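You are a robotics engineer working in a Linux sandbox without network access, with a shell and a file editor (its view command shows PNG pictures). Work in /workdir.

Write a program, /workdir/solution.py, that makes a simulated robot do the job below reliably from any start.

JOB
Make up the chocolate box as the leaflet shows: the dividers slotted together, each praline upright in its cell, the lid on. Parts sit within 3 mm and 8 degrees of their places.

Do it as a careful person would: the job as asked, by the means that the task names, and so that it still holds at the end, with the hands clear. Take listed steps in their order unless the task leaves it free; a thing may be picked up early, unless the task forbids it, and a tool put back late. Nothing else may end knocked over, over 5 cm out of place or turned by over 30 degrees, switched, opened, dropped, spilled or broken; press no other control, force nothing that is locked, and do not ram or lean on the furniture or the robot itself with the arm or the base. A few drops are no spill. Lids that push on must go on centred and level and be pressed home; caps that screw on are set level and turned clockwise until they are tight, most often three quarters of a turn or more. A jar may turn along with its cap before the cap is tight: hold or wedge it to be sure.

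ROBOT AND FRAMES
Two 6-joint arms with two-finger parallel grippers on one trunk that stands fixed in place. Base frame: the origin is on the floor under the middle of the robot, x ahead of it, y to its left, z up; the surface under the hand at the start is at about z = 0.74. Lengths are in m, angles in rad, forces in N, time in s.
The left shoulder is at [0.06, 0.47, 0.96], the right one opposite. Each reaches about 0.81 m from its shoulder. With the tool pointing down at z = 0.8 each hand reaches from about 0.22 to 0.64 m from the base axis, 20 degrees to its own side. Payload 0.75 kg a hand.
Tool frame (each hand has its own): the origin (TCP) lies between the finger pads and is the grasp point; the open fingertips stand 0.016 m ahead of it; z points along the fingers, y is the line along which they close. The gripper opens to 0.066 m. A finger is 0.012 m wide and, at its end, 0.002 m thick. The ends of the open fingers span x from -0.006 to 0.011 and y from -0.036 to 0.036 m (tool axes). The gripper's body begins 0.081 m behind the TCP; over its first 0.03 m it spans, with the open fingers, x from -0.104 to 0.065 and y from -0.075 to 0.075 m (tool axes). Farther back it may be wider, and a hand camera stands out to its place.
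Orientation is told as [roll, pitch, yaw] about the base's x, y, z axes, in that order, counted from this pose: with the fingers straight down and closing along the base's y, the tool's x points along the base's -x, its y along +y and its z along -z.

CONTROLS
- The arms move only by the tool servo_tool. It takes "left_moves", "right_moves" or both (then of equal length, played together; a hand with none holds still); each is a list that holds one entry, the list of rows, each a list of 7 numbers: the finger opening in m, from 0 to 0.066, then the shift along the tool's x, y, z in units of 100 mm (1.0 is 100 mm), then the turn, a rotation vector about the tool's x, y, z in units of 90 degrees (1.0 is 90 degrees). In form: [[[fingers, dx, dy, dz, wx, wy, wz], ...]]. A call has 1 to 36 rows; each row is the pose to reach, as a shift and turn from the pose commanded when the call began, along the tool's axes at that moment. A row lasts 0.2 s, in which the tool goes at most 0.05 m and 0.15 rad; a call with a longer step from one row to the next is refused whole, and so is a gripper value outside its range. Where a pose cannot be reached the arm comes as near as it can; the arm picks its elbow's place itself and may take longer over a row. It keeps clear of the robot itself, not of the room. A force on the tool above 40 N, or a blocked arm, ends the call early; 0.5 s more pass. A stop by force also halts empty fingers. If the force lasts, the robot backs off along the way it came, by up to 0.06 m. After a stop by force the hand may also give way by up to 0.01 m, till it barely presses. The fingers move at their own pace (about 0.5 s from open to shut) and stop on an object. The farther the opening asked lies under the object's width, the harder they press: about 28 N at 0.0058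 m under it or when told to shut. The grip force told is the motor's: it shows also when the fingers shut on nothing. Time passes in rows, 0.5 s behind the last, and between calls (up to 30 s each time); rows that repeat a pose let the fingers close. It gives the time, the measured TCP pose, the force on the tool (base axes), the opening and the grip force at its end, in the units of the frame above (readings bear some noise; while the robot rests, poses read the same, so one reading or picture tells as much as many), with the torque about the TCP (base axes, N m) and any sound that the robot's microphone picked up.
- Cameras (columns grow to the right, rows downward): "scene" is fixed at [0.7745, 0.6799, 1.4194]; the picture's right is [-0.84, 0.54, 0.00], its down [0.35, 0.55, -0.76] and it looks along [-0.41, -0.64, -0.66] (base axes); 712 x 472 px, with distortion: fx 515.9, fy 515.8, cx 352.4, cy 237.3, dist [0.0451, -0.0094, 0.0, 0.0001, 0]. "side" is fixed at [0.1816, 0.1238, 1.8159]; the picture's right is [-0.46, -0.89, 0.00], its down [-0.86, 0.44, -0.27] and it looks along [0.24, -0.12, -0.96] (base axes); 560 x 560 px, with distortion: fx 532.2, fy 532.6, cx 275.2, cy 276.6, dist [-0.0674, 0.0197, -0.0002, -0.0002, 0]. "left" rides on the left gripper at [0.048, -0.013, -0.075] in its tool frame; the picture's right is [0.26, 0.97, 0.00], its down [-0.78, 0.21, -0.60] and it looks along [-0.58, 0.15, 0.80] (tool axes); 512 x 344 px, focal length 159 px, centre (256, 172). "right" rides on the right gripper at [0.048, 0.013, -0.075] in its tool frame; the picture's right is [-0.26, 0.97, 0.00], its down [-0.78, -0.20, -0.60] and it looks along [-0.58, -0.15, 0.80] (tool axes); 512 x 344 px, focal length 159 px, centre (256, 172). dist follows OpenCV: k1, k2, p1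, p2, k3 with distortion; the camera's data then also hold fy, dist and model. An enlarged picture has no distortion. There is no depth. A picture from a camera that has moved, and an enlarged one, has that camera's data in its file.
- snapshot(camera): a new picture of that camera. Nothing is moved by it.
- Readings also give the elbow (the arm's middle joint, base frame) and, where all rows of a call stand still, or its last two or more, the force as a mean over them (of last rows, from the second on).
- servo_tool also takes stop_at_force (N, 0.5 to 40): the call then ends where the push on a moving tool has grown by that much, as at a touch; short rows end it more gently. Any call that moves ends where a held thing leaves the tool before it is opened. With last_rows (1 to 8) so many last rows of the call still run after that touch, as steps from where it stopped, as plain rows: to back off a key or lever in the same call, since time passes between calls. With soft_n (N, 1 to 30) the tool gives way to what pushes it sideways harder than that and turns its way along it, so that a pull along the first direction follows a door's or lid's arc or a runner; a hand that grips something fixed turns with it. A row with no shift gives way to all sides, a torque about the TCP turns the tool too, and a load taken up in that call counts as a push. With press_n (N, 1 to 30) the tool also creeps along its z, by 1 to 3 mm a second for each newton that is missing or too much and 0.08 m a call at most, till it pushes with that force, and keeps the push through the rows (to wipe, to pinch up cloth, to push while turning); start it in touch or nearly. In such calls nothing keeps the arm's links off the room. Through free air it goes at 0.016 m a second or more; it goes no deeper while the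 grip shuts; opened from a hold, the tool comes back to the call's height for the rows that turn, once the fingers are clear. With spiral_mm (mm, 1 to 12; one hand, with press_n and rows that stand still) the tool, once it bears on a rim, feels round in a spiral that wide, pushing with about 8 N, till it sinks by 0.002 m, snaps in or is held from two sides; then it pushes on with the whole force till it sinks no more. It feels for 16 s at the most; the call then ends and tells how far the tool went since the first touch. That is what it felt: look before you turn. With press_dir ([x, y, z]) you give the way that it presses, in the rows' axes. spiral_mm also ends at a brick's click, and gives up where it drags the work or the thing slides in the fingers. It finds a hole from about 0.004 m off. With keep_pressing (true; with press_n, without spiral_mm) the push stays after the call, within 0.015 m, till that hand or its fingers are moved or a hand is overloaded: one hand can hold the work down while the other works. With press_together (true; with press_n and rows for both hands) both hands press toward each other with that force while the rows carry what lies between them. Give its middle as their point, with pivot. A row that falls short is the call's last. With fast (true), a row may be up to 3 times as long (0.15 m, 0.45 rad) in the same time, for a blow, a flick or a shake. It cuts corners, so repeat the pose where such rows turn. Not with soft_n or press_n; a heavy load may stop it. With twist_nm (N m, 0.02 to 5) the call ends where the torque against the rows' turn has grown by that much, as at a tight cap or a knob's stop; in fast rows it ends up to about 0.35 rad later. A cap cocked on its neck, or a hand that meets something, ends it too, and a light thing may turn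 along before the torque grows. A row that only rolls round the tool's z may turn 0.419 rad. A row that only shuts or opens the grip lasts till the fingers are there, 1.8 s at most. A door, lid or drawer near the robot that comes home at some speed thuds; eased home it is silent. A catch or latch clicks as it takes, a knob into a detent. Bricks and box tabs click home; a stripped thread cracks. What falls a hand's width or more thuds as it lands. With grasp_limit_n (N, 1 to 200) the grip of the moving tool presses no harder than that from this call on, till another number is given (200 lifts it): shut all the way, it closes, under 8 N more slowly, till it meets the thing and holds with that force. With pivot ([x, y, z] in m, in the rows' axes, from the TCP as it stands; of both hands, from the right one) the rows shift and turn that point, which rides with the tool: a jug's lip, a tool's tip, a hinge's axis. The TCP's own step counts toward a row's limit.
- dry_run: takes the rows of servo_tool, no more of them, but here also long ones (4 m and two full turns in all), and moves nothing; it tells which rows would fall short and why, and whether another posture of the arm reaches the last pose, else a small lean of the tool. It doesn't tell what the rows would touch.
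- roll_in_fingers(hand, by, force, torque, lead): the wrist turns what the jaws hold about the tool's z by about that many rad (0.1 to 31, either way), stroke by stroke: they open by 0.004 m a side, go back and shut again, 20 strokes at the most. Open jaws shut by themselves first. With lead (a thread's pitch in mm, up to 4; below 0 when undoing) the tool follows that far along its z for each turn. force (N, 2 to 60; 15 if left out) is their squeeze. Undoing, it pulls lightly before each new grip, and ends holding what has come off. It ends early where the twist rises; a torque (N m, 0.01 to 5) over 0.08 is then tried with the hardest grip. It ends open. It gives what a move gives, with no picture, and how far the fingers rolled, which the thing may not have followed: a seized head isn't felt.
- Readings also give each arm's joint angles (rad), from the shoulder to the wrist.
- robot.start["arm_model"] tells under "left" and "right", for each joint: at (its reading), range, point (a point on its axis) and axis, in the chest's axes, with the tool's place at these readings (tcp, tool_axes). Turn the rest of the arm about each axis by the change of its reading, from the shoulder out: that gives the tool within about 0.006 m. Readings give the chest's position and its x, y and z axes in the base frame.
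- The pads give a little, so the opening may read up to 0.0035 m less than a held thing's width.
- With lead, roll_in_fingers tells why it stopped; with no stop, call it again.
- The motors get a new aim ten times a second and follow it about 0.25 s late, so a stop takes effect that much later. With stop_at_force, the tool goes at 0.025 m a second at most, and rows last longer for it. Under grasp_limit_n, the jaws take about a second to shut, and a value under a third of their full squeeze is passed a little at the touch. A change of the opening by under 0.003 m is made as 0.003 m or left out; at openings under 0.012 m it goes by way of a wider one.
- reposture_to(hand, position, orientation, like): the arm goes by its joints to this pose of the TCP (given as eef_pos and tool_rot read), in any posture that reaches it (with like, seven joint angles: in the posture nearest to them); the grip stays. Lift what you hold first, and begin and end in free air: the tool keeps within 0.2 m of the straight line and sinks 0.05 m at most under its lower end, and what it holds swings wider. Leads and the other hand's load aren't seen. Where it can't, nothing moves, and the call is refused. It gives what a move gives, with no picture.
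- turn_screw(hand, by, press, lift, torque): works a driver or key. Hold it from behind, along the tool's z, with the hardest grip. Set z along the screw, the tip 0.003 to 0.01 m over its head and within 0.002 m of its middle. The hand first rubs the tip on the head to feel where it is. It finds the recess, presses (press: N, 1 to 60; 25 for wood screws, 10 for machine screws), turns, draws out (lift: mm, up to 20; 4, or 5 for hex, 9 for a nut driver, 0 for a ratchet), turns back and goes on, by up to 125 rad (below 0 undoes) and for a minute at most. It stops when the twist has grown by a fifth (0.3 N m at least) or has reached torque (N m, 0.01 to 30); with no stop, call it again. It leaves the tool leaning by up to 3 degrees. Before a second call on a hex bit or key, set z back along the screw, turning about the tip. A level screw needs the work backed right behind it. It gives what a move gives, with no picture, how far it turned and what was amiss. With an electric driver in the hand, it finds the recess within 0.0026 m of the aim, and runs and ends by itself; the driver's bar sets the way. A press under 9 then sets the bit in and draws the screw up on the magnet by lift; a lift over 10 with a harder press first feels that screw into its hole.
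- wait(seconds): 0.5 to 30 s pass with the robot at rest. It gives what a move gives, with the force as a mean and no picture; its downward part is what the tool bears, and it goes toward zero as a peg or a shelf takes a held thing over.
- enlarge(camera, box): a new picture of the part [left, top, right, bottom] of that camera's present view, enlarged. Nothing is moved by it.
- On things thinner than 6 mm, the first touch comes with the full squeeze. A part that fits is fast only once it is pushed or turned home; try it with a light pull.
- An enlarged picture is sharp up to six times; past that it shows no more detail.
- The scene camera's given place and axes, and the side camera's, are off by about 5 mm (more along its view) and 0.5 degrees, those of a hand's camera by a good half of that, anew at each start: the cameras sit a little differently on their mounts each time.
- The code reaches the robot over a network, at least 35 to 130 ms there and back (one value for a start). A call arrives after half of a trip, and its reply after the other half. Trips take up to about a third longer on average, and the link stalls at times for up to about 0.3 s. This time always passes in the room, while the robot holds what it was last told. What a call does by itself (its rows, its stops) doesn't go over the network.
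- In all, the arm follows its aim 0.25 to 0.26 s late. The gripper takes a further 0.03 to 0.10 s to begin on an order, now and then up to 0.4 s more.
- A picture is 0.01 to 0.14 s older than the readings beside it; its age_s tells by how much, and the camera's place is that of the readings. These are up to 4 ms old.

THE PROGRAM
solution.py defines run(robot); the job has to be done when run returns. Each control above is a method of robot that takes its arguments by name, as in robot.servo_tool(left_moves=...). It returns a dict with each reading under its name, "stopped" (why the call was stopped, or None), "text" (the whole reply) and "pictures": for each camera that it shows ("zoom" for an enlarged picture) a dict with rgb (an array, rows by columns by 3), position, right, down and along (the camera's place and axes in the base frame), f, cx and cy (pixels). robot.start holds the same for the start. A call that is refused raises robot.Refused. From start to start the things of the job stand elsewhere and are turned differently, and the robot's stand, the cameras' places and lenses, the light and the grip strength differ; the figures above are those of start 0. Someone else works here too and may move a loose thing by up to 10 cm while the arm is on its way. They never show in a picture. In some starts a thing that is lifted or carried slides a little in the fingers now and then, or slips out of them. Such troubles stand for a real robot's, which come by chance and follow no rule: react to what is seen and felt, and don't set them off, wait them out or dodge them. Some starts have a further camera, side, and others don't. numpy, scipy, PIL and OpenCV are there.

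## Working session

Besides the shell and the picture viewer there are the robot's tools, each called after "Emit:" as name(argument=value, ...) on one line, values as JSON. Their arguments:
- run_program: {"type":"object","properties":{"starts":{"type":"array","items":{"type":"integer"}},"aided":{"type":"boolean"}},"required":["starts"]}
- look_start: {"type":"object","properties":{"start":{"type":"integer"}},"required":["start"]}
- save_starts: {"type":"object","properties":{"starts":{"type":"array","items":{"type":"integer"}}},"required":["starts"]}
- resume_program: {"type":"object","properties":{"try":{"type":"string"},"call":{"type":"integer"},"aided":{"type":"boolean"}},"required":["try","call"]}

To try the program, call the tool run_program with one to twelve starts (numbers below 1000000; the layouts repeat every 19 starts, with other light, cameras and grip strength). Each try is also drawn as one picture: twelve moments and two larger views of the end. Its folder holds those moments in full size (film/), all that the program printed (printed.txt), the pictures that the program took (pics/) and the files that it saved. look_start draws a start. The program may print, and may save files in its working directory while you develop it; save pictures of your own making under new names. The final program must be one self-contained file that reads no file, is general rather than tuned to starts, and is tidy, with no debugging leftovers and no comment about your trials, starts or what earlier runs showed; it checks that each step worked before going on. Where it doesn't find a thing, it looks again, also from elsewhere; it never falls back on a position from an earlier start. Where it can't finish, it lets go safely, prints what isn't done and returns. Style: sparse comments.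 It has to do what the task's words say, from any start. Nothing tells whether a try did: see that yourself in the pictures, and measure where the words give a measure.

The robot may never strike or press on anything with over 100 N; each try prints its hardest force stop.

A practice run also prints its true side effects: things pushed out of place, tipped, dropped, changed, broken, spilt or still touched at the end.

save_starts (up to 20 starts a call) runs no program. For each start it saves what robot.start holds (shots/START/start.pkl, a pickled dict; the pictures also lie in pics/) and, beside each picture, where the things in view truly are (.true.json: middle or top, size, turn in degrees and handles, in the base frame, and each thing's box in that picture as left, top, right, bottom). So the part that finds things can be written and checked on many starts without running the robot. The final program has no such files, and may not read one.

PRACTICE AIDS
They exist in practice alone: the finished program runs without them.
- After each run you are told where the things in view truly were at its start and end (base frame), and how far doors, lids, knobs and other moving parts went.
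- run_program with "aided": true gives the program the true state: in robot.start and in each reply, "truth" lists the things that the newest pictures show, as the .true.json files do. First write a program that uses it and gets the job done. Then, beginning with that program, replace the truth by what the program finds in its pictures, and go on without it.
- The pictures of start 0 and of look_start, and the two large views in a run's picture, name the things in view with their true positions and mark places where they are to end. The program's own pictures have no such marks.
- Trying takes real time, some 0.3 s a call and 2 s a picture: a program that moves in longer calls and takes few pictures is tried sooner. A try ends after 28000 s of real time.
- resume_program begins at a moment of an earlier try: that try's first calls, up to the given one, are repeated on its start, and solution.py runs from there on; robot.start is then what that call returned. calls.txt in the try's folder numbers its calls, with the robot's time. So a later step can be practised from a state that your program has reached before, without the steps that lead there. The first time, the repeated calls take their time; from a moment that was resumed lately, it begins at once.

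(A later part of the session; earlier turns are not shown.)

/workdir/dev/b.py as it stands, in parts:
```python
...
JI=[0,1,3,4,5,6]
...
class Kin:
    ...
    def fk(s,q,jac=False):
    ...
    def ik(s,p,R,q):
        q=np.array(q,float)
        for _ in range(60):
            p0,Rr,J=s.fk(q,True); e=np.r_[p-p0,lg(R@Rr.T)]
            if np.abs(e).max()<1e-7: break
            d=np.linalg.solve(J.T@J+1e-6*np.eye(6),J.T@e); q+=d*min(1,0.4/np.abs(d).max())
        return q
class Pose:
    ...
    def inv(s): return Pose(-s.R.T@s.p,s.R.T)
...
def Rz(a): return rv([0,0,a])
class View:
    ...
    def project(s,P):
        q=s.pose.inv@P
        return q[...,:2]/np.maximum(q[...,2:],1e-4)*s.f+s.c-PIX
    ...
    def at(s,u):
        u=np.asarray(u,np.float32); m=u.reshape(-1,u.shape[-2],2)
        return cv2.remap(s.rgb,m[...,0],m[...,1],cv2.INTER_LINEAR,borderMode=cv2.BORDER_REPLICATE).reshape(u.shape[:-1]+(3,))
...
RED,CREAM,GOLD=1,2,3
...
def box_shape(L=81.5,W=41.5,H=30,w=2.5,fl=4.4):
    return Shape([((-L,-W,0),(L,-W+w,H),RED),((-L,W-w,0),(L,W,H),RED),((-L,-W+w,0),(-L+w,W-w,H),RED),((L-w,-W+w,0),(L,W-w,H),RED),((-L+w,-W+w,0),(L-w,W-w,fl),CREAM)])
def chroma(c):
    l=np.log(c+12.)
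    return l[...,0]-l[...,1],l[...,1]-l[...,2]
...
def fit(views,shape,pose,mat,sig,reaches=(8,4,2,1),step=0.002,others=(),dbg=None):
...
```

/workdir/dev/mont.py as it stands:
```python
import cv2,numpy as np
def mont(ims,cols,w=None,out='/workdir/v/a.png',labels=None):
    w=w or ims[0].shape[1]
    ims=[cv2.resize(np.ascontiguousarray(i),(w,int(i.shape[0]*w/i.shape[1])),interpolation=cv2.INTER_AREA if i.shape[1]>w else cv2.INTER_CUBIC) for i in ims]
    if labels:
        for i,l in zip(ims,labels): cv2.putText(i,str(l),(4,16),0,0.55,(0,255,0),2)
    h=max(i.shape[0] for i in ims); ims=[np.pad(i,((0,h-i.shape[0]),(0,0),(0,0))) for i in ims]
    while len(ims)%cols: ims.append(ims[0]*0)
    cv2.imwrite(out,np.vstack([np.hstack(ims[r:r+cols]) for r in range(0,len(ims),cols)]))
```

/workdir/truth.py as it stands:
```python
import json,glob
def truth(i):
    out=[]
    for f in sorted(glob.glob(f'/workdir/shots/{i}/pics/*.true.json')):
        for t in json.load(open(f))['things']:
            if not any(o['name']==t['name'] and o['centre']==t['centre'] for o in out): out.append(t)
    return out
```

View /workdir/v/a.png

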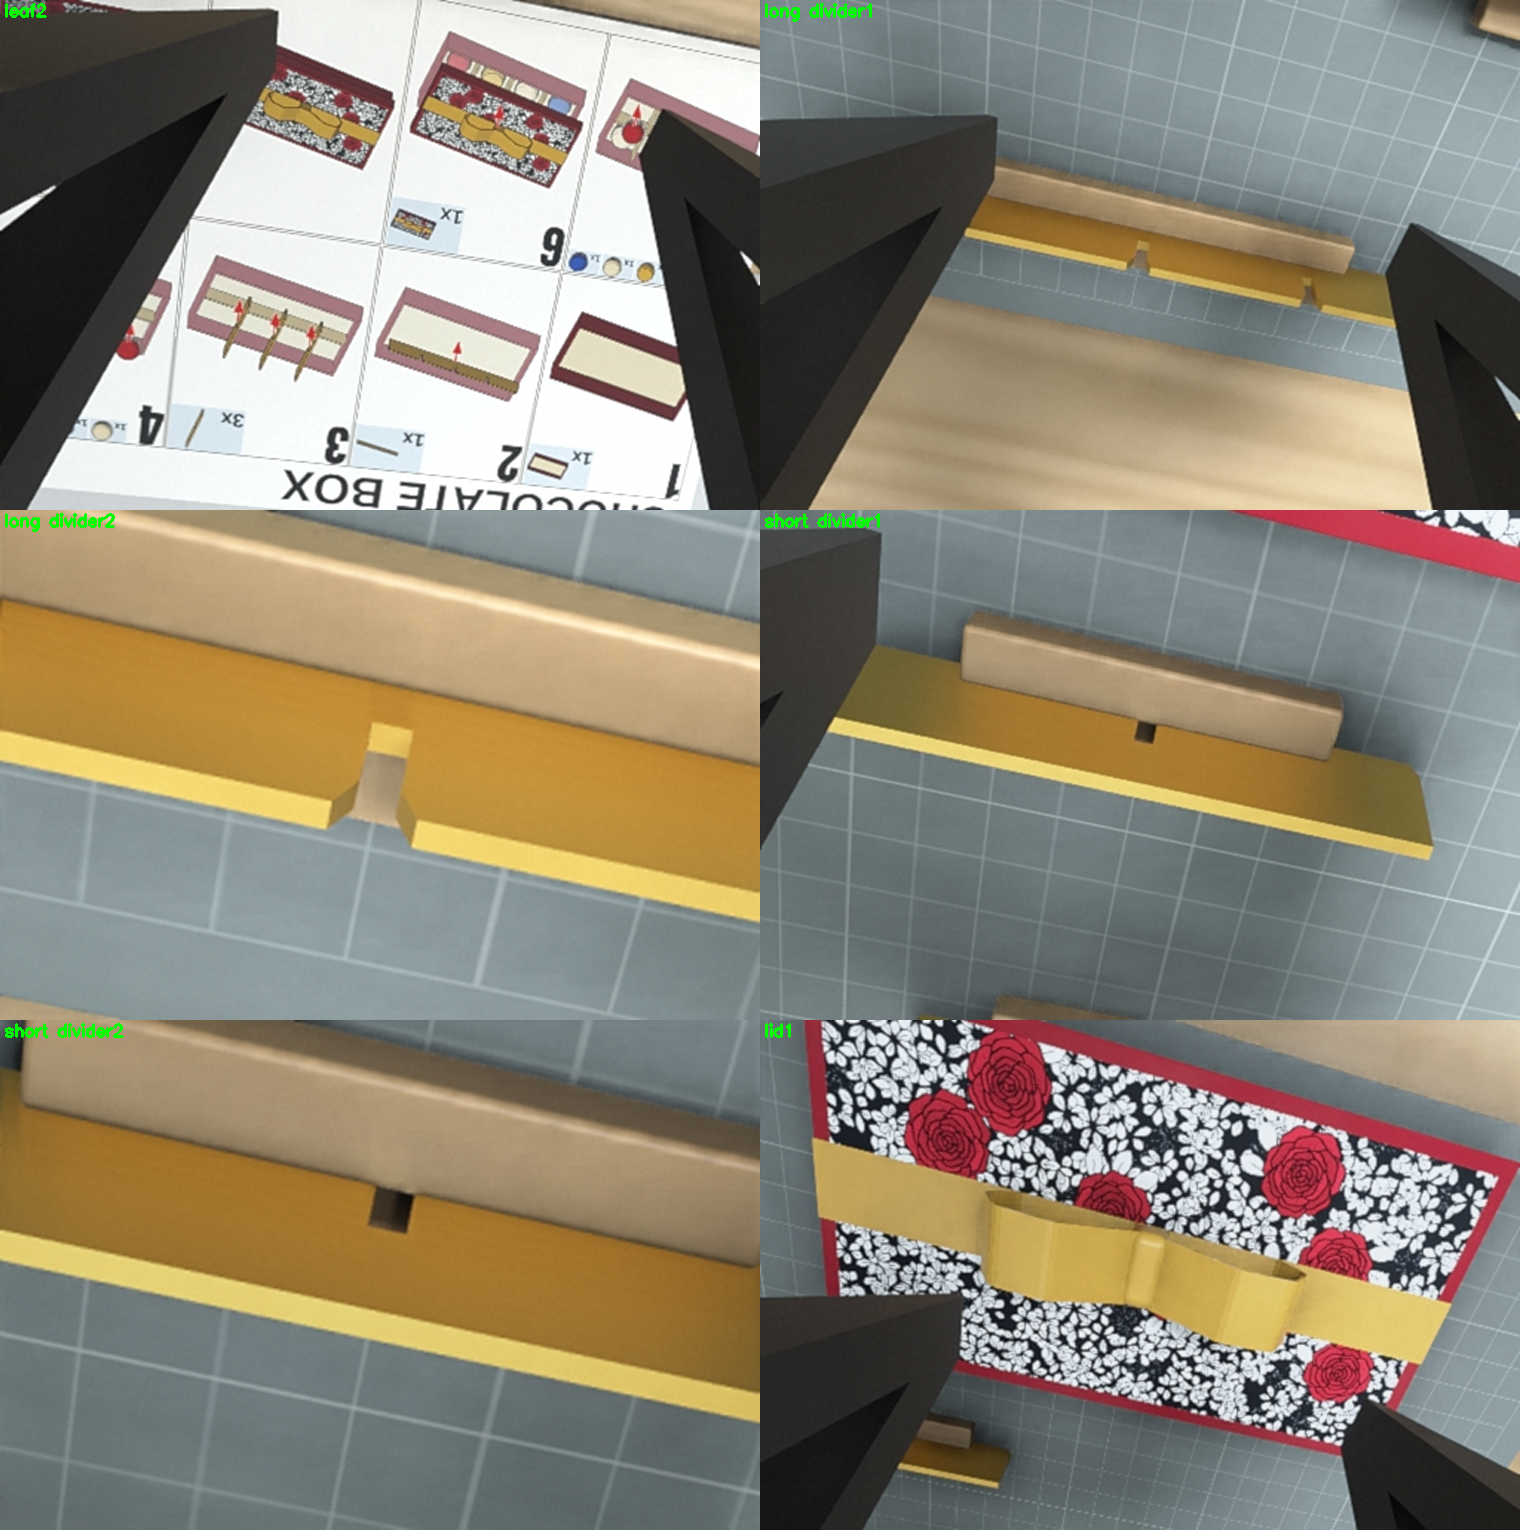

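View /workdir/v/b.png

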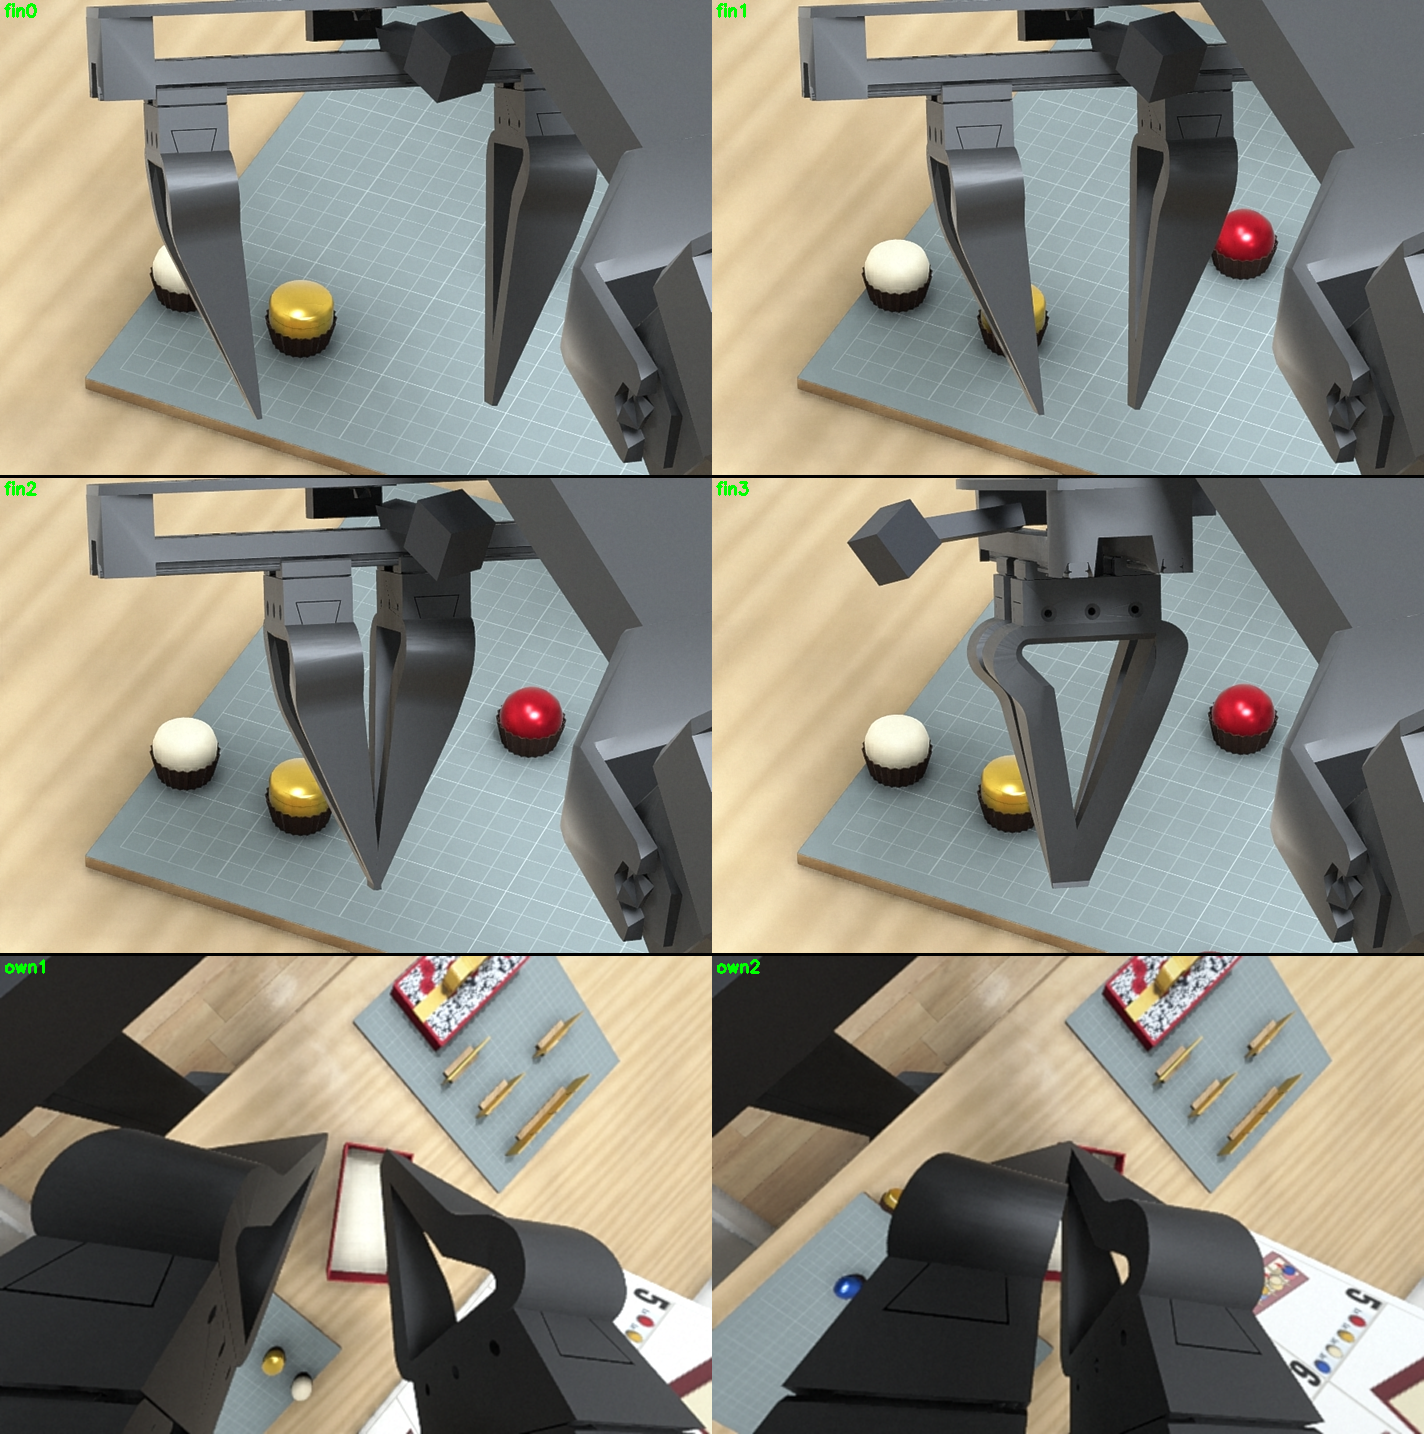

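```bash
cd /workdir/dev; cat > t3.py <<'E'
from b import *
import sys; sys.path.append('..'); from truth import truth
np.set_printoptions(suppress=True,linewidth=200,precision=2)
rows={}
for st in range(19):
    s=pickle.load(open(f'../shots/{st}/start.pkl','rb')); T=truth(st)
    for cam in ('left','right','scene'):
        v=View(s['pictures'][cam]); c=cv2.GaussianBlur(v.rgb,(0,0),1); a,b=chroma(c)
        bd=[t for t in T if 'board' in t['name']]
        g=np.random.RandomState(0).uniform(-.1,.1,(400,2))
        def col(P):
            u=v.project(P); u=u[(u>2).all(1)&(u<[v.w-3,v.h-3]).all(1)].round().astype(int)
            k=c[u[:,1],u[:,0]]; k=k[k.max(1)>75]
            return np.median(k,0) if len(k)>30 else None
        m=col(np.vstack([np.c_[g+t['centre'][:2],np.full(400,.746)] for t in bd]))
        bx=[t for t in T if t['name']=='chocolate box'][0]['centre']
        w=col(np.c_[g*[.3,1]+[.33,bx[1]],np.full(400,.74)])
        for n,k in (('mat',m),('wood',w)):
            if k is not None: rows.setdefault((cam=='scene',n),[]).append([k.mean(),*chroma(k)])
for k,r in rows.items(): r=np.array(r); print(k,len(r),'min',r.min(0),'med',np.median(r,0),'max',r.max(0))
from mont import *
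mont([pickle.load(open(f'../shots/{st}/start.pkl','rb'))['pictures']['right']['rgb'][:230,60:450,::-1] for st in range(19)],4,390)
E
python3 t3.py
```

```text
(False, 'mat') 38 min [102.    -0.13  -0.07] med [131.14  -0.06   0.  ] max [193.25  -0.02   0.06]
(False, 'wood') 37 min [126.69   0.08   0.14] med [158.41   0.13   0.21] max [194.03   0.17   0.28]
(True, 'mat') 19 min [87.99 -0.12 -0.07] med [125.72  -0.07  -0.  ] max [151.7   -0.02   0.07]
(True, 'wood') 19 min [96.02  0.08  0.13] med [145.8    0.13   0.21] max [187.18   0.18   0.27]
```

View /workdir/v/a.png

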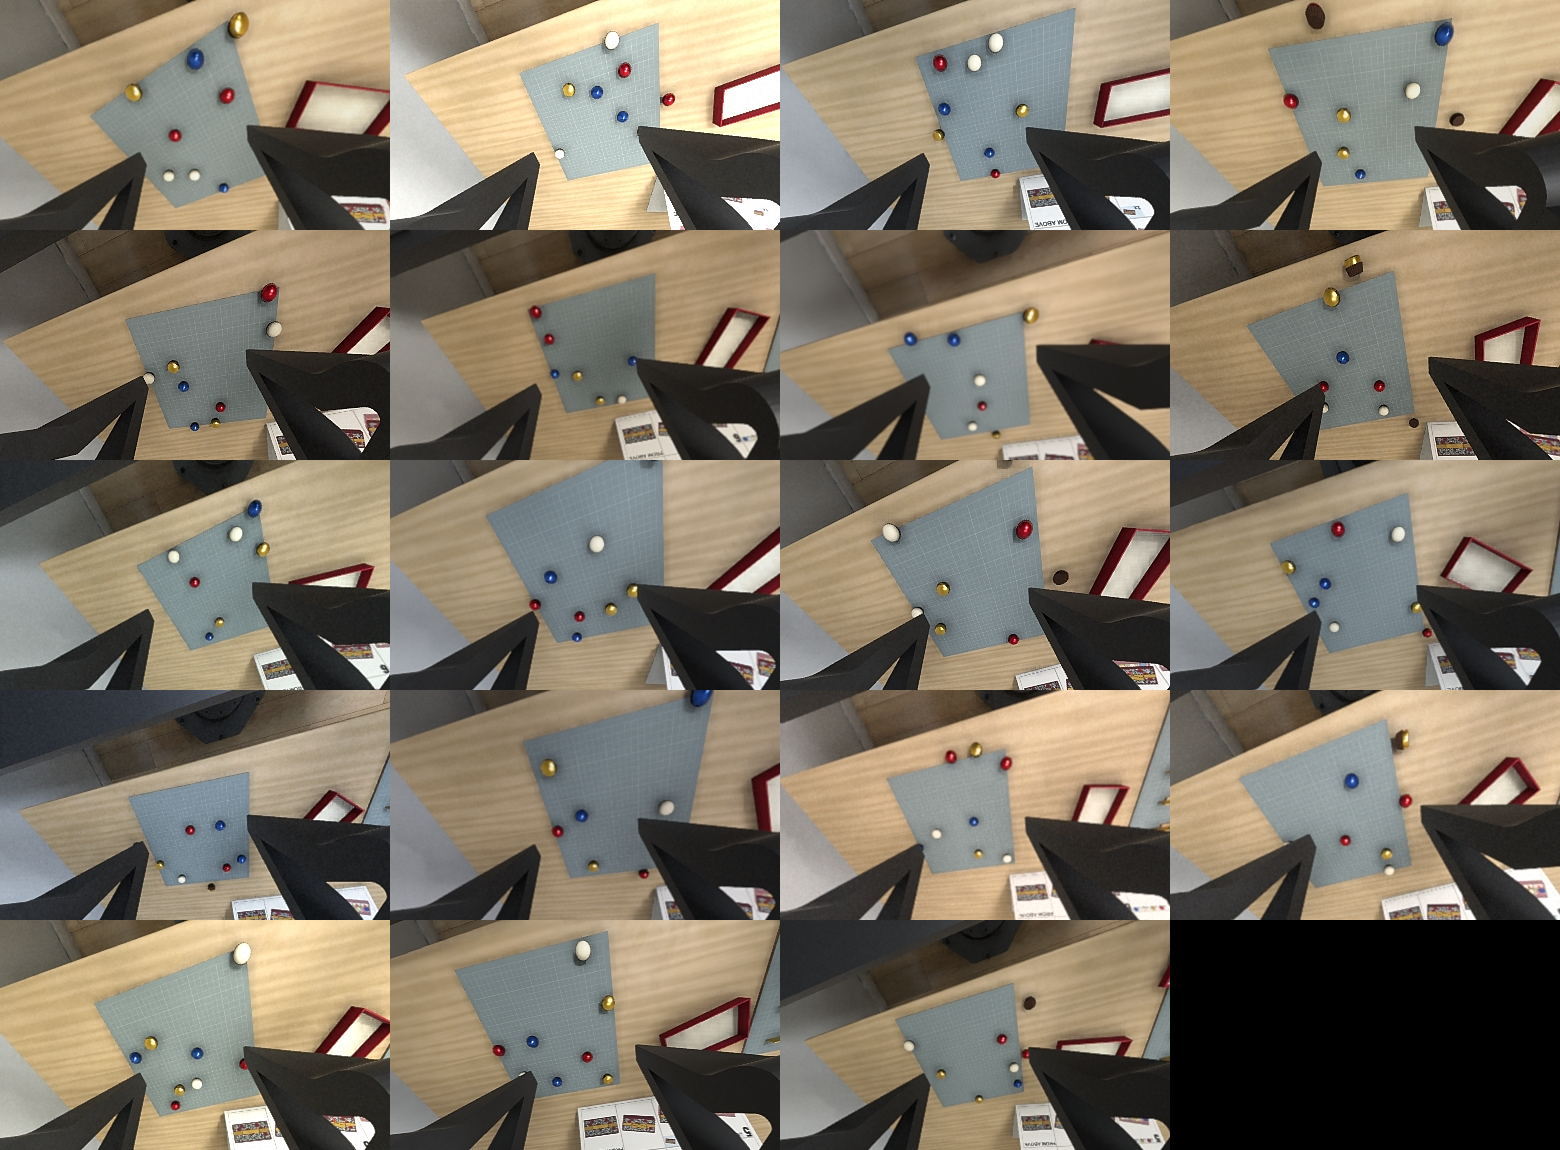

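```bash
cd /workdir
cd dev; cat > m0.py <<'E'
import numpy as np, cv2, pickle, time
from scipy.spatial.transform import Rotation as Rot
from scipy.spatial import ConvexHull
from scipy.optimize import least_squares
np.set_printoptions(suppress=True,linewidth=200,precision=2)
R0=np.diag([-1.,1,-1])
def eul(r): return Rot.from_euler('xyz',r).as_matrix()@R0
def rv(v): return cv2.Rodrigues(np.array(v,float))[0]
def lg(R): return Rot.from_matrix(R).as_rotvec()
def wrap(a,p=2*np.pi): return (a+p/2)%p-p/2
def down(yaw,lean=0): return Rz(yaw)@rv([0,-lean,0])@R0
E
sed -n '1,/^def Rz/p' vis0.py >> m0.py; cat kin0.py >> m0.py; cat >> m0.py <<'E'
class Arm:
    def __init__(s,robot,side):
        s.robot,s.side=robot,side; s.K=Kin(robot.start,side); s.read(robot.start); s.cmd=s.at; s.gap=0.066
        s.sh=s.K.pt[1]; s.sg=-1 if side=='left' else 1
    def read(s,r):
        s.at=Pose(r[s.side+'_eef_pos'],eul(r[s.side+'_tool_rot'])); s.r=r; s.q=np.array(r[s.side+'_joint angles'])[JI]; s.F=np.array(r[s.side+'_wrist_force'])
    def solve(s,T):
        w=T.p-0.2*T.R[:,2]-s.sh; h=np.arctan2(w[1],w[0])
        yaw=np.arctan2(-T.R[0,1],T.R[1,1])
        q=s.K.ik(T.p,T.R,[s.sg*h,0.5,1.3,0,1.3,wrap(s.sg*(h-yaw))]); q[5]=wrap(q[5]); return q
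    def send(s,poses,**kw):
        for k in range(0,len(poses),36):
            part=poses[k:k+36]; rel=[s.cmd.inv@T for T in part]
            r=s.robot.servo_tool(**{s.side+'_moves':[[[s.gap,*(d.p*10),*(lg(d.R)/(np.pi/2))] for d in rel]]},**kw)
            s.cmd=part[-1]; s.read(r)
            if r['stopped']: s.cmd=s.at; print('STOP',r['stopped']); break
        return r
    def line(s,T,step=0.03,hold=0,**kw):
        a=s.cmd; w=lg(T.R@a.R.T)
        n=int(max(1,np.ceil(np.linalg.norm(T.p-a.p)/step),np.ceil(np.linalg.norm(w)/0.13)))
        return s.send([Pose(a.p+(T.p-a.p)*k/n,rv(w*k/n)@a.R) for k in list(range(1,n+1))+[n]*hold],**kw)
    def swing(s,T,hold=0):
        a=s.K.ik(s.cmd.p,s.cmd.R,s.q); b=s.solve(T)
        for n in range(1,100):
            P=[Pose(*s.K.fk(a+(b-a)*k/n)) for k in range(n+1)]
            if all(np.linalg.norm(x.p-y.p)<0.04 and np.linalg.norm(lg(x.R.T@y.R))<0.14 for x,y in zip(P,P[1:])): break
        return s.send(P[1:]+P[-1:]*hold)
    def shift(s,d,**kw): return s.line(Pose(s.cmd.p+d,s.cmd.R),**kw)
    def reach(s,T,tol=0.001,n=4):
        for k in range(n):
            e=T.p-s.at.p
            if np.linalg.norm(e)<tol: break
            s.line(Pose(s.cmd.p+e,T.R@s.at.R.T@s.cmd.R),step=0.01)
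    def grip(s,gap,**kw): s.gap=gap; return s.send([s.cmd],**kw)
    def show(s,tag=''):
        print(tag,'t',s.r['t'],'at',(s.at.p*1e3).round(1),'err',((s.at.p-s.cmd.p)*1e3).round(1),np.degrees(lg(s.at.R@s.cmd.R.T)).round(1),'F',s.F,'gap',s.r[s.side+'_finger_gap'],s.r[s.side+'_grip_force'])
Z={}
def shot(robot,cam,name,P=None,half=None):
    if P is None: r=robot.snapshot(camera=cam); pic=r['pictures'][cam]; LAST[cam]=pic
    else:
        v=View(LAST[cam]); u=v.project(np.array(P)); h=min(max(half*v.f/(v.pose.inv@np.array(P))[2],10),v.w/2); hh=h*v.h/v.w
        u=np.clip(u,[h,hh],[v.w-h,v.h-hh])
        r=robot.enlarge(camera=cam,box=[int(u[0]-h),int(u[1]-hh),int(u[0]+h),int(u[1]+hh)]); pic=r['pictures']['zoom']
    Z[name]=dict(pic,cam=cam,**{k:v for k,v in r.items() if k!='pictures'}); return View(pic)
LAST={}
E
sed -n '/^class View/,$p' vis0.py >> m0.py; cp m0.py b.py; cd ..; cat dev/b.py > solution.py; cat >> solution.py <<'E'
def run(robot):
    T={t['name']:t for t in robot.start['truth']}
    L=Arm(robot,'left'); Rr=Arm(robot,'right')
    b=np.array(T['chocolate box']['centre']); by=np.radians(T['chocolate box']['yaw'])
    Rr.swing(Pose([0.3,-0.4,0.95],down(0)))
    h=np.arctan2(*(b-L.sh)[1::-1]); e=np.array([np.cos(h),np.sin(h),0])
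    best=None
    for k in range(4):
        n=Rz(by+k*np.pi/2)@[1,0,0]; t=Rz(np.pi/2)@n; t*=np.sign(t@e)
        hl,ht=(0.0802,0.025) if k%2==0 else (0.0402,0.05)
        p=b+n*hl-t*ht*(k%2); d=np.linalg.norm((p-0.2*t*0.25-L.sh)[:2])
        if k%2==1 and (best is None or d<best[0]): best=(d,p,np.arctan2(t[1],t[0]))
    d,p,yaw=best; print('wall',d,p,yaw); p[2]=0.772
    G=Pose(p,down(yaw,0.25)); L.gap=0.03
    L.swing(Pose(p+[0,0,0.06]-0.02*e,G.R)); L.line(Pose(p+[0,0,0.003],G.R),step=0.015); L.reach(G); L.show('at wall')
    L.grip(0); L.show('grip'); shot(robot,'left','g0')
    L.shift([0,0,0.04],step=0.015); L.show('lift'); shot(robot,'left','g1')
    B0=Pose(b,Rz(by)); ny=by+wrap(np.radians(-40)-by,np.pi); B1=Pose([0.37,b[1]-0.02,b[2]],Rz(ny)); G1=B1@B0.inv@G
    L.line(Pose(G1.p+[0,0,0.04],G1.R),step=0.02); L.line(G1,step=0.008); L.show('down'); shot(robot,'left','g2'); L.grip(0.03); L.shift([0,0,0.07])
    L.gap=0.066
    rs=np.random.RandomState(1)
    for A,nm in ((L,'L'),(Rr,'R')):
        k=0
        while k<22:
            yaw=(-0.7 if A is L else 0.9)+rs.uniform(-1.6,1.6); lean=rs.uniform(-0.1,0.55); dist=rs.uniform(0.16,0.28)
            R=down(yaw,lean); a=rs.uniform(0.15,0.3)
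            p=B1.p-R@(np.array([-np.sin(a),0,np.cos(a)])*dist+[0.048,0,-0.075])
            W=p-0.2*R[:,2]-A.sh
            if np.linalg.norm(W)>0.57 or p[2]<0.82 or p[0]>0.5: continue
            A.swing(Pose(p,R),hold=1); shot(robot,A.side,f'{nm}{k}n'); shot(robot,A.side,f'{nm}{k}',B1.p,0.13); k+=1
        A.shift([0,0,0.05]); A.swing(Pose([0.3,-0.4*A.sg,0.95],down(0)))
    for g in (0.066,0.04,0.02,0.0):
        for A in (L,Rr):
            A.grip(g); shot(robot,A.side,f'f{A.side}{g}n'); shot(robot,A.side,f'f{A.side}{g}',A.at@np.array([0,0,0.01]),0.06)
    Z['B1']=(B1.p,B1.R); Z['start']={k:v for k,v in robot.start.items() if k!='pictures'}
    pickle.dump(Z,open('z.pkl','wb'))
E
```

```text
(no output)
```

Emit:
run_program(starts=[4,9,17], aided=true)

```text
start 4: the program ran to its end; ended at 153 s after 176 calls; force stops 0; side effects: none; picture: runs/007_start4/film.png
truly, at the start (base frame, m): chocolate box middle [0.498, 0.15, 0.755], turned 138.0 degrees; long divider middle [0.539, 0.391, 0.756], turned -93.0 degrees; short divider middle [0.473, 0.474, 0.756], turned -93.0 degrees; short divider middle [0.467, 0.354, 0.756], turned -93.0 degrees; short divider middle [0.402, 0.348, 0.756], turned -93.0 degrees; red praline middle [0.33, -0.011, 0.756], turned 171.0 degrees; gold praline middle [0.404, -0.213, 0.756], turned -50.0 degrees; blue praline middle [0.594, -0.226, 0.757], turned 154.0 degrees; white praline middle [0.414, -0.277, 0.756], turned -54.0 degrees; blue praline middle [0.459, -0.21, 0.757], turned -151.0 degrees; white praline middle [0.39, -0.005, 0.756], turned 64.0 degrees; gold praline middle [0.595, -0.165, 0.756], turned 29.0 degrees; red praline middle [0.544, -0.14, 0.756], turned 108.0 degrees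; chocolate box lid middle [0.363, 0.488, 0.765], turned -29.0 degrees; chocolate box parts board middle [0.459, -0.148, 0.743], turned -97.0 degrees; chocolate box parts board middle [0.425, 0.417, 0.746], turned -93.0 degrees
truly, at the end (base frame, m): chocolate box middle [0.382, 0.134, 0.755], turned 138.0 degrees; long divider middle [0.539, 0.391, 0.756], turned -93.0 degrees; short divider middle [0.473, 0.474, 0.756], turned -93.0 degrees; short divider middle [0.467, 0.354, 0.756], turned -93.0 degrees; short divider middle [0.402, 0.348, 0.756], turned -93.0 degrees; red praline middle [0.33, -0.011, 0.756], turned 171.0 degrees; gold praline middle [0.404, -0.213, 0.756], turned -50.0 degrees; blue praline middle [0.594, -0.226, 0.757], turned 154.0 degrees; white praline middle [0.414, -0.277, 0.756], turned -54.0 degrees; blue praline middle [0.459, -0.21, 0.757], turned -151.0 degrees; white praline middle [0.39, -0.005, 0.756], turned 64.0 degrees; gold praline middle [0.595, -0.165, 0.756], turned 29.0 degrees; red praline middle [0.544, -0.14, 0.756], turned 108.0 degrees; chocolate box lid middle [0.363, 0.488, 0.765], turned -29.0 degrees; chocolate box parts board middle [0.425, 0.417, 0.746], turned -93.0 degrees; chocolate box parts board middle [0.459, -0.148, 0.743], turned -97.0 degrees
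wall 0.43987754707650994 [0.43 0.15 0.76] -0.7330382858376188
at wall t 9.4 at [433.8 153.  770.3] err [ 2.1 -4.1  1.2] [-0.4 -0.1 -0. ] F [ 3.3 -2.3  0.5] gap 0.03 0.0
grip t 10.4 at [433.5 153.4 770.1] err [ 1.8 -3.7  1. ] [-0.2 -0.3 -0. ] F [ 3.1 -0.8  1.2] gap 0.0014 33.4
lift t 11.8 at [428.6 156.5 799.2] err [-3.1 -0.6 -9.9] [ 0.4  0.9 -0.1] F [ 5.5 -4.5 -7.7] gap 0.0014 32.7
down t 15.7 at [308.8 128.3 777.8] err [ 2.9 -3.   5.8] [-0.5 -0.3  0.2] F [ 2.  -1.7  5.4] gap 0.0014 32.6

start 9: the program ran to its end; ended at 160 s after 176 calls; force stops 0; side effects: none; picture: runs/007_start9/film.png
truly, at the start (base frame, m): chocolate box middle [0.505, 0.096, 0.755], turned 133.0 degrees; long divider middle [0.573, 0.339, 0.756], turned -91.0 degrees; short divider middle [0.504, 0.42, 0.756], turned -91.0 degrees; short divider middle [0.502, 0.301, 0.756], turned -91.0 degrees; short divider middle [0.437, 0.292, 0.756], turned -91.0 degrees; red praline middle [0.464, -0.34, 0.756], turned 32.0 degrees; gold praline middle [0.513, -0.177, 0.756], turned -78.0 degrees; blue praline middle [0.577, -0.276, 0.757], turned -1.0 degrees; white praline middle [0.381, -0.178, 0.756], turned 135.0 degrees; blue praline middle [0.415, -0.28, 0.757], turned -95.0 degrees; white praline middle [0.293, -0.08, 0.756], turned -100.0 degrees; gold praline middle [0.48, -0.126, 0.756], turned 30.0 degrees; red praline middle [0.517, -0.251, 0.756], turned 105.0 degrees; chocolate box lid middle [0.338, 0.328, 0.765], turned -91.0 degrees; chocolate box parts board middle [0.439, -0.205, 0.743], turned -88.0 degrees; chocolate box parts board middle [0.458, 0.361, 0.746], turned -91.0 degrees
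truly, at the end (base frame, m): chocolate box middle [0.372, 0.074, 0.755], turned 141.0 degrees; long divider middle [0.573, 0.339, 0.756], turned -91.0 degrees; short divider middle [0.504, 0.42, 0.756], turned -91.0 degrees; short divider middle [0.502, 0.301, 0.756], turned -91.0 degrees; short divider middle [0.437, 0.292, 0.756], turned -91.0 degrees; red praline middle [0.464, -0.34, 0.756], turned 32.0 degrees; gold praline middle [0.513, -0.177, 0.756], turned -78.0 degrees; blue praline middle [0.577, -0.276, 0.757], turned -1.0 degrees; white praline middle [0.381, -0.178, 0.756], turned 135.0 degrees; blue praline middle [0.415, -0.28, 0.757], turned -95.0 degrees; white praline middle [0.293, -0.08, 0.756], turned -100.0 degrees; gold praline middle [0.48, -0.126, 0.756], turned 30.0 degrees; red praline middle [0.517, -0.251, 0.756], turned 105.0 degrees; chocolate box lid middle [0.338, 0.328, 0.765], turned -91.0 degrees; chocolate box parts board middle [0.458, 0.361, 0.746], turned -91.0 degrees; chocolate box parts board middle [0.439, -0.205, 0.743], turned -88.0 degrees
wall 0.4779696373458552 [0.44 0.11 0.76] -0.820304748437335
at wall t 8.7 at [440.7 104.8 771.5] err [ 2.4 -2.8  6.2] [-0.5 -0.3 -0.1] F [-1.2  1.5  2.7] gap 0.03 0.1
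grip t 9.6 at [440.9 104.6 771.2] err [ 2.6 -3.   5.9] [-0.5 -0.3 -0.2] F [ 4.3 -3.4  4.7] gap 0.0016 20.3
lift t 10.9 at [435.1 109.8 793.3] err [ -3.2   2.2 -12. ] [ 0.8  1.1 -0.2] F [ 1.9 -2.3 -7.4] gap 0.0016 19.9
down t 14.8 at [308.6  74.2 777.7] err [ 2.7 -3.1  5.7] [-0.3 -0.2  0.1] F [ 0.6 -0.9  3.6] gap 0.0016 20.1

start 17: the program ran to its end; ended at 150 s after 176 calls; force stops 0; side effects: none; picture: runs/007_start17/film.png
truly, at the start (base frame, m): chocolate box middle [0.468, 0.045, 0.755], turned -76.0 degrees; long divider middle [0.515, 0.274, 0.756], turned -90.0 degrees; short divider middle [0.444, 0.354, 0.756], turned -90.0 degrees; short divider middle [0.445, 0.234, 0.756], turned -90.0 degrees; short divider middle [0.381, 0.223, 0.756], turned -90.0 degrees; red praline middle [0.391, -0.405, 0.756], turned -91.0 degrees; gold praline middle [0.355, -0.149, 0.756], turned 134.0 degrees; blue praline middle [0.391, -0.323, 0.757], turned 24.0 degrees; white praline middle [0.269, -0.178, 0.756], turned -49.0 degrees; blue praline middle [0.501, -0.304, 0.757], turned -111.0 degrees; white praline middle [0.466, -0.378, 0.756], turned -84.0 degrees; gold praline middle [0.522, -0.177, 0.756], turned -111.0 degrees; red praline middle [0.454, -0.214, 0.756], turned -31.0 degrees; chocolate box lid middle [0.373, 0.399, 0.765], turned 83.0 degrees; chocolate box parts board middle [0.396, -0.278, 0.743], turned -93.0 degrees; chocolate box parts board middle [0.4, 0.293, 0.746], turned -90.0 degrees
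truly, at the end (base frame, m): chocolate box middle [0.375, 0.027, 0.755], turned -37.0 degrees; long divider middle [0.515, 0.274, 0.756], turned -90.0 degrees; short divider middle [0.444, 0.354, 0.756], turned -90.0 degrees; short divider middle [0.445, 0.234, 0.756], turned -90.0 degrees; short divider middle [0.381, 0.223, 0.756], turned -90.0 degrees; red praline middle [0.391, -0.405, 0.756], turned -91.0 degrees; gold praline middle [0.355, -0.149, 0.756], turned 134.0 degrees; blue praline middle [0.391, -0.323, 0.757], turned 24.0 degrees; white praline middle [0.269, -0.178, 0.756], turned -49.0 degrees; blue praline middle [0.501, -0.304, 0.757], turned -111.0 degrees; white praline middle [0.466, -0.378, 0.756], turned -84.0 degrees; gold praline middle [0.522, -0.177, 0.756], turned -111.0 degrees; red praline middle [0.454, -0.214, 0.756], turned -31.0 degrees; chocolate box lid middle [0.373, 0.399, 0.765], turned 83.0 degrees; chocolate box parts board middle [0.4, 0.293, 0.746], turned -90.0 degrees; chocolate box parts board middle [0.396, -0.278, 0.743], turned -93.0 degrees
wall 0.48262484705003666 [0.42 0.08 0.76] -1.3264502315156907
at wall t 9.1 at [416.4  83.6 769.7] err [ 0.7 -1.7 -0.9] [-0.2  0.2  0.1] F [ 3.8 -3.4 -1.3] gap 0.0301 0.0
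grip t 10.1 at [416.4  84.1 769.5] err [ 0.7 -1.2 -1.1] [ 0.1 -0.1 -0.5] F [ 4.2 -3.8  0.1] gap 0.0014 32.9
lift t 11.3 at [411.7  86.9 797.7] err [ -4.    1.6 -12.9] [ 0.9  1.1 -0.1] F [ 2.8 -3.5 -7.3] gap 0.0014 33.3
down t 15.0 at [307.1  23.1 777.8] err [ 1.2 -3.2  5.8] [-0.5 -0.3 -0.3] F [ 1.9 -1.7  2.6] gap 0.0014 32.6
```

```bash
cd /workdir/dev; cat > t4.py <<'E'
from b import *
S=box_shape()
ends={4:(.382,.134,138),9:(.372,.074,141),17:(.375,.027,-37)}
out={}
for st,(x,y,a) in ends.items():
    Z=pickle.load(open(f'../runs/007_start{st}/z.pkl','rb')); B=Pose([x,y,.74],Rz(np.radians(a)))
    for nm,side in (('L','left'),('R','right')):
        K=Kin(Z['start'],side); D=[]
        for k in range(22):
            z=Z[f'{nm}{k}']; v=View(z); vn=View(Z[f'{nm}{k}n'])
            p,q,C=fit([vn],S,B,RED,[.02,.02,.02,.02,.02,.1],reaches=(25,15,8,4))
            p,q,C=fit([v],S,p,RED,[.02,.02,.02,.1,.1,.1],reaches=(8,4,2,1,1))
            T=Pose(z[side+'_eef_pos'],eul(z[side+'_tool_rot']))
            if q>0.6: D.append((T,K.ik(T.p,T.R,np.array(z[side+'_joint angles'])[JI]),v.pose,v.pose.inv@p,C,q,np.array(z[side+'_wrist_force'])))
        out[st,side]=(K,B,D)
        X=np.array([np.r_[(d[0].inv@d[2]).p*1e3,np.degrees(lg((d[0].inv@d[2]).R))] for d in D])
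        E=np.array([np.r_[((d[2]@d[3]).p-B.p)*1e3,np.degrees(lg((d[2]@d[3]).R@B.R.T))] for d in D])
        print(st,side,len(D),'X',X.mean(0),X.std(0),'\n   raw err mean',E.mean(0),'sd',E.std(0))
pickle.dump(out,open('cal.pkl','wb'))
E
python3 t4.py; cat > t5.py <<'E'
from b import *
out=pickle.load(open('cal.pkl','rb'))
for (st,side),(K,B,D) in out.items():
  for flex in (0,1):
    X=D[0][0].inv@D[0][2]
    def res(x):
        Xm=Pose(X.p+x[6:9],rv(x[9:12])@X.R); Bm=Pose(B.p+[x[12],x[13],0],Rz(x[14])@B.R); r=[]
        for T,q,cam,Bc,C,_,F in D:
            p,R,J=K.fk(q,True); ax=J[3:].T
            g1=np.linalg.norm((p-0.15*R[:,2]-K.pt[1])[:2])-0.4
            el=K.pt[1]+np.linalg.norm(K.pt[2]-K.pt[1])*0; g2=np.sin(q[1]+q[2])-0.9; g4=np.cross(R[:,2],[0,0,-1])@ax[4]
            dq=x[:6]+flex*np.array([0,x[15]*g1,x[16]*g2,x[18]*np.cross(R[:,2],[0,0,-1])@ax[3],x[17]*g4,0])
            e=Bm.inv@(Pose(*K.fk(q+dq))@Xm@Bc)
            r.append(np.r_[e.p*1e3,np.degrees(lg(e.R))])
        res.r=np.array(r)
        return np.r_[(res.r/[.7,.7,.7,.3,.3,.2]).ravel(),x[:6]/.04,x[6:9]/.003,x[9:12]/.006,x[12:14]/.0004,x[14]/.005,x[15:]/.1]
    s=least_squares(res,np.zeros(19),loss='soft_l1',x_scale=0.01); res(s.x); x=s.x
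    print(st,side,flex,'dq',np.degrees(x[:6]),'mount',x[6:9]*1e3,np.degrees(x[9:12]),'flex',np.degrees(x[15:]),'res',1.48*np.median(np.abs(res.r),0))
E
python3 t5.py
```

```text
Traceback (most recent call last):
  File "/workdir/dev/t4.py", line 13, in <module>
    T=Pose(z[side+'_eef_pos'],eul(z[side+'_tool_rot']))
           ~^^^^^^^^^^^^^^^^^
KeyError: 'left_eef_pos'
Traceback (most recent call last):
  File "/workdir/dev/t5.py", line 2, in <module>
    out=pickle.load(open('cal.pkl','rb'))
                    ~~~~^^^^^^^^^^^^^^^^
FileNotFoundError: [Errno 2] No such file or directory: 'cal.pkl'
```

```bash
cd /workdir/dev; python3 -c "
import pickle
Z=pickle.load(open('../runs/007_start4/z.pkl','rb')); print([k for k in Z['L0n']],[k for k in Z['L0']]); print(Z['L0n']['text'][:200]); print(Z['L0']['text'])"
```

```text
['position', 'right', 'down', 'along', 'f', 'cx', 'cy', 'age_s', 'rgb', 'cam', 'stopped', 'text', 'taken', 'truth'] ['position', 'right', 'down', 'along', 'f', 'cx', 'cy', 'age_s', 'rgb', 'cam', 'stopped', 'text', '1.84 times; it has an f, cx and cy of its own', 'truth']
taken
1.84 times; it has an f, cx and cy of its own
```

```bash
cd /workdir/dev; python3 -c "
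from b import *
for side in ('left','right'):
  X=[]
  for st in range(19):
    s=pickle.load(open(f'../shots/{st}/start.pkl','rb')); K=Kin(s,side); v=View(s['pictures'][side])
    x=Pose(s[side+'_eef_pos'],eul(s[side+'_tool_rot'])).inv@v.pose; X.append(np.r_[x.p*1e3,np.degrees(lg(x.R)),v.f,v.c,K.pt[1]*1e3,np.array(s['chest position'])*1e3])
  print(np.mean(X,0),np.std(X,0))
"
python3 - <<'E'
import re
s=open('t4.py').read()
s=s.replace("T=Pose(z[side+'_eef_pos'],eul(z[side+'_tool_rot']))","T=v.pose@X0.inv").replace("np.array(z[side+'_joint angles'])[JI]","seed(K,side,T)").replace("np.array(z[side+'_wrist_force'])","0")
s=s.replace("D=[]\n","D=[]; s0=pickle.load(open(f'../shots/{st}/start.pkl','rb')); X0=Pose(s0[side+'_eef_pos'],eul(s0[side+'_tool_rot'])).inv@View(s0['pictures'][side]).pose\n")
s=s.replace("out={}","""out={}
def seed(K,side,T):
    sg=-1 if side=='left' else 1; w=T.p-0.2*T.R[:,2]-K.pt[1]; h=np.arctan2(w[1],w[0]); yaw=np.arctan2(-T.R[0,1],T.R[1,1])
    return [sg*h,0.5,1.3,0,1.3,wrap(sg*(h-yaw))]""")
s=s.replace(",'X',X.mean(0),X.std(0),'\\n   raw",",'raw")
open('t4.py','w').write(s)
E
python3 t4.py; python3 t5.py
```

```text
[ 47.98 -12.6  -74.88 -31.15 -23.97  72.4  159.4  256.   172.    60.   470.   960.     0.01   0.04 960.01] [0.77 0.63 0.14 0.05 0.08 0.05 0.   0.   0.   0.   0.   0.   0.06 0.09 0.14]
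[  48.22   12.92  -73.93  -25.66  -33.37  100.76  159.4   256.    172.     60.   -470.    960.      0.01    0.04  960.01] [0.31 0.23 0.21 0.05 0.07 0.06 0.   0.   0.   0.   0.   0.   0.06 0.09 0.14]
4 left 22 raw err mean [  5.83 -12.    -0.18  -1.4   -2.5    2.4 ] sd [3.81 5.48 2.12 1.59 0.75 0.92]
4 right 22 raw err mean [-1.42  3.   -2.32  0.05 -0.84  2.93] sd [1.42 0.75 0.73 0.66 0.38 0.14]
9 left 22 raw err mean [-0.52 -0.08 -0.32 -0.19  0.42 -0.88] sd [1.22 2.51 0.9  0.45 0.41 0.19]
9 right 22 raw err mean [-3.21  3.84  0.48  2.27  1.51  0.34] sd [4.62 4.29 6.02 1.1  0.86 0.61]
17 left 22 raw err mean [ 2.29 -2.61 -1.71  0.78 -1.82 -2.45] sd [3.02 2.91 2.17 0.16 0.14 0.28]
17 right 22 raw err mean [ 4.55 -0.35 -4.23 -1.57 -1.84 -0.52] sd [3.59 4.15 5.32 1.14 0.72 0.59]
4 left 0 dq [-1.19  0.47 -0.86  1.27  3.44 -3.74] mount [ 2.59  0.51 -1.17] [ 0.12 -0.08  0.03] flex [0. 0. 0. 0.] res [0.48 0.28 0.24 0.35 0.1  0.06]
4 left 1 dq [-1.31  0.78 -1.19  1.31  3.51 -3.79] mount [ 2.42  0.42 -1.59] [0.08 0.03 0.03] flex [-1.62 -0.15 -0.16 -0.58] res [0.51 0.28 0.57 0.26 0.14 0.05]
4 right 0 dq [-0.   -0.12  0.2  -0.36  0.36  3.13] mount [-3.05  0.6  -2.38] [0.16 0.16 0.03] flex [0. 0. 0. 0.] res [0.13 0.19 0.23 0.23 0.06 0.09]
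4 right 1 dq [-0.   -0.13  0.09 -0.36  0.46  3.12] mount [-2.66  0.52 -2.5 ] [0.16 0.27 0.03] flex [ 0.38  0.29 -0.36 -0.35] res [0.14 0.24 0.23 0.21 0.05 0.06]
9 left 0 dq [ 0.28  0.15 -0.22 -0.72 -0.01  1.54] mount [ 1.59 -0.67 -0.94] [-0.    0.05 -0.03] flex [0. 0. 0. 0.] res [0.14 0.15 0.21 0.24 0.12 0.02]
9 left 1 dq [ 0.28  0.14 -0.18 -0.72 -0.02  1.55] mount [ 1.58 -0.7  -0.9 ] [ 0.01  0.03 -0.03] flex [-0.17  0.13 -0.08  0.11] res [0.12 0.13 0.18 0.21 0.11 0.02]
9 right 0 dq [ 0.96  0.68 -0.97 -3.61  1.32  2.64] mount [-2.    0.49 -2.39] [-0.19  0.35  0.03] flex [0. 0. 0. 0.] res [0.15 0.27 0.29 0.32 0.12 0.14]
9 right 1 dq [ 0.96  1.12 -1.26 -3.59  1.4   2.66] mount [-1.88  0.65 -3.21] [-0.16  0.46  0.03] flex [-1.45  0.08 -0.25 -0.48] res [0.19 0.37 0.27 0.31 0.11 0.09]
17 left 0 dq [-0.79 -0.22  0.13  1.99  0.45  0.73] mount [ 0.64  2.1  -1.15] [-0.04  0.14 -0.04] flex [0. 0. 0. 0.] res [0.15 0.13 0.25 0.17 0.07 0.06]
17 left 1 dq [-0.78 -0.29  0.16  1.99  0.45  0.74] mount [ 0.64  2.11 -1.03] [-0.04  0.14 -0.04] flex [ 0.34 -0.06 -0.01  0.05] res [0.11 0.14 0.25 0.17 0.07 0.06]
17 right 0 dq [-1.14 -0.62  0.71  3.32 -0.04 -2.43] mount [-0.32  1.62 -0.99] [ 0.13 -0.05 -0.06] flex [0. 0. 0. 0.] res [0.22 0.29 0.64 0.25 0.2  0.04]
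17 right 1 dq [-1.17 -0.87  0.85  3.34 -0.08 -2.49] mount [-0.14  1.62 -0.77] [ 0.13 -0.03 -0.05] flex [ 1.28  0.18  0.02 -0.05] res [0.24 0.31 0.35 0.27 0.18 0.03]
```

```bash
cd /workdir
cd dev; python3 -c "
import pickle; from mont import *
ims=[];ls=[]
for st in (4,9):
  Z=pickle.load(open(f'../runs/007_start{st}/z.pkl','rb'))
  for k in ['fleft0.066','fleft0.02','fright0.066']: ims.append(Z[k]['rgb'][...,::-1]); ls.append(f'{st}{k}')
mont(ims,3,512,labels=ls)"
```

```text
(no output)
```

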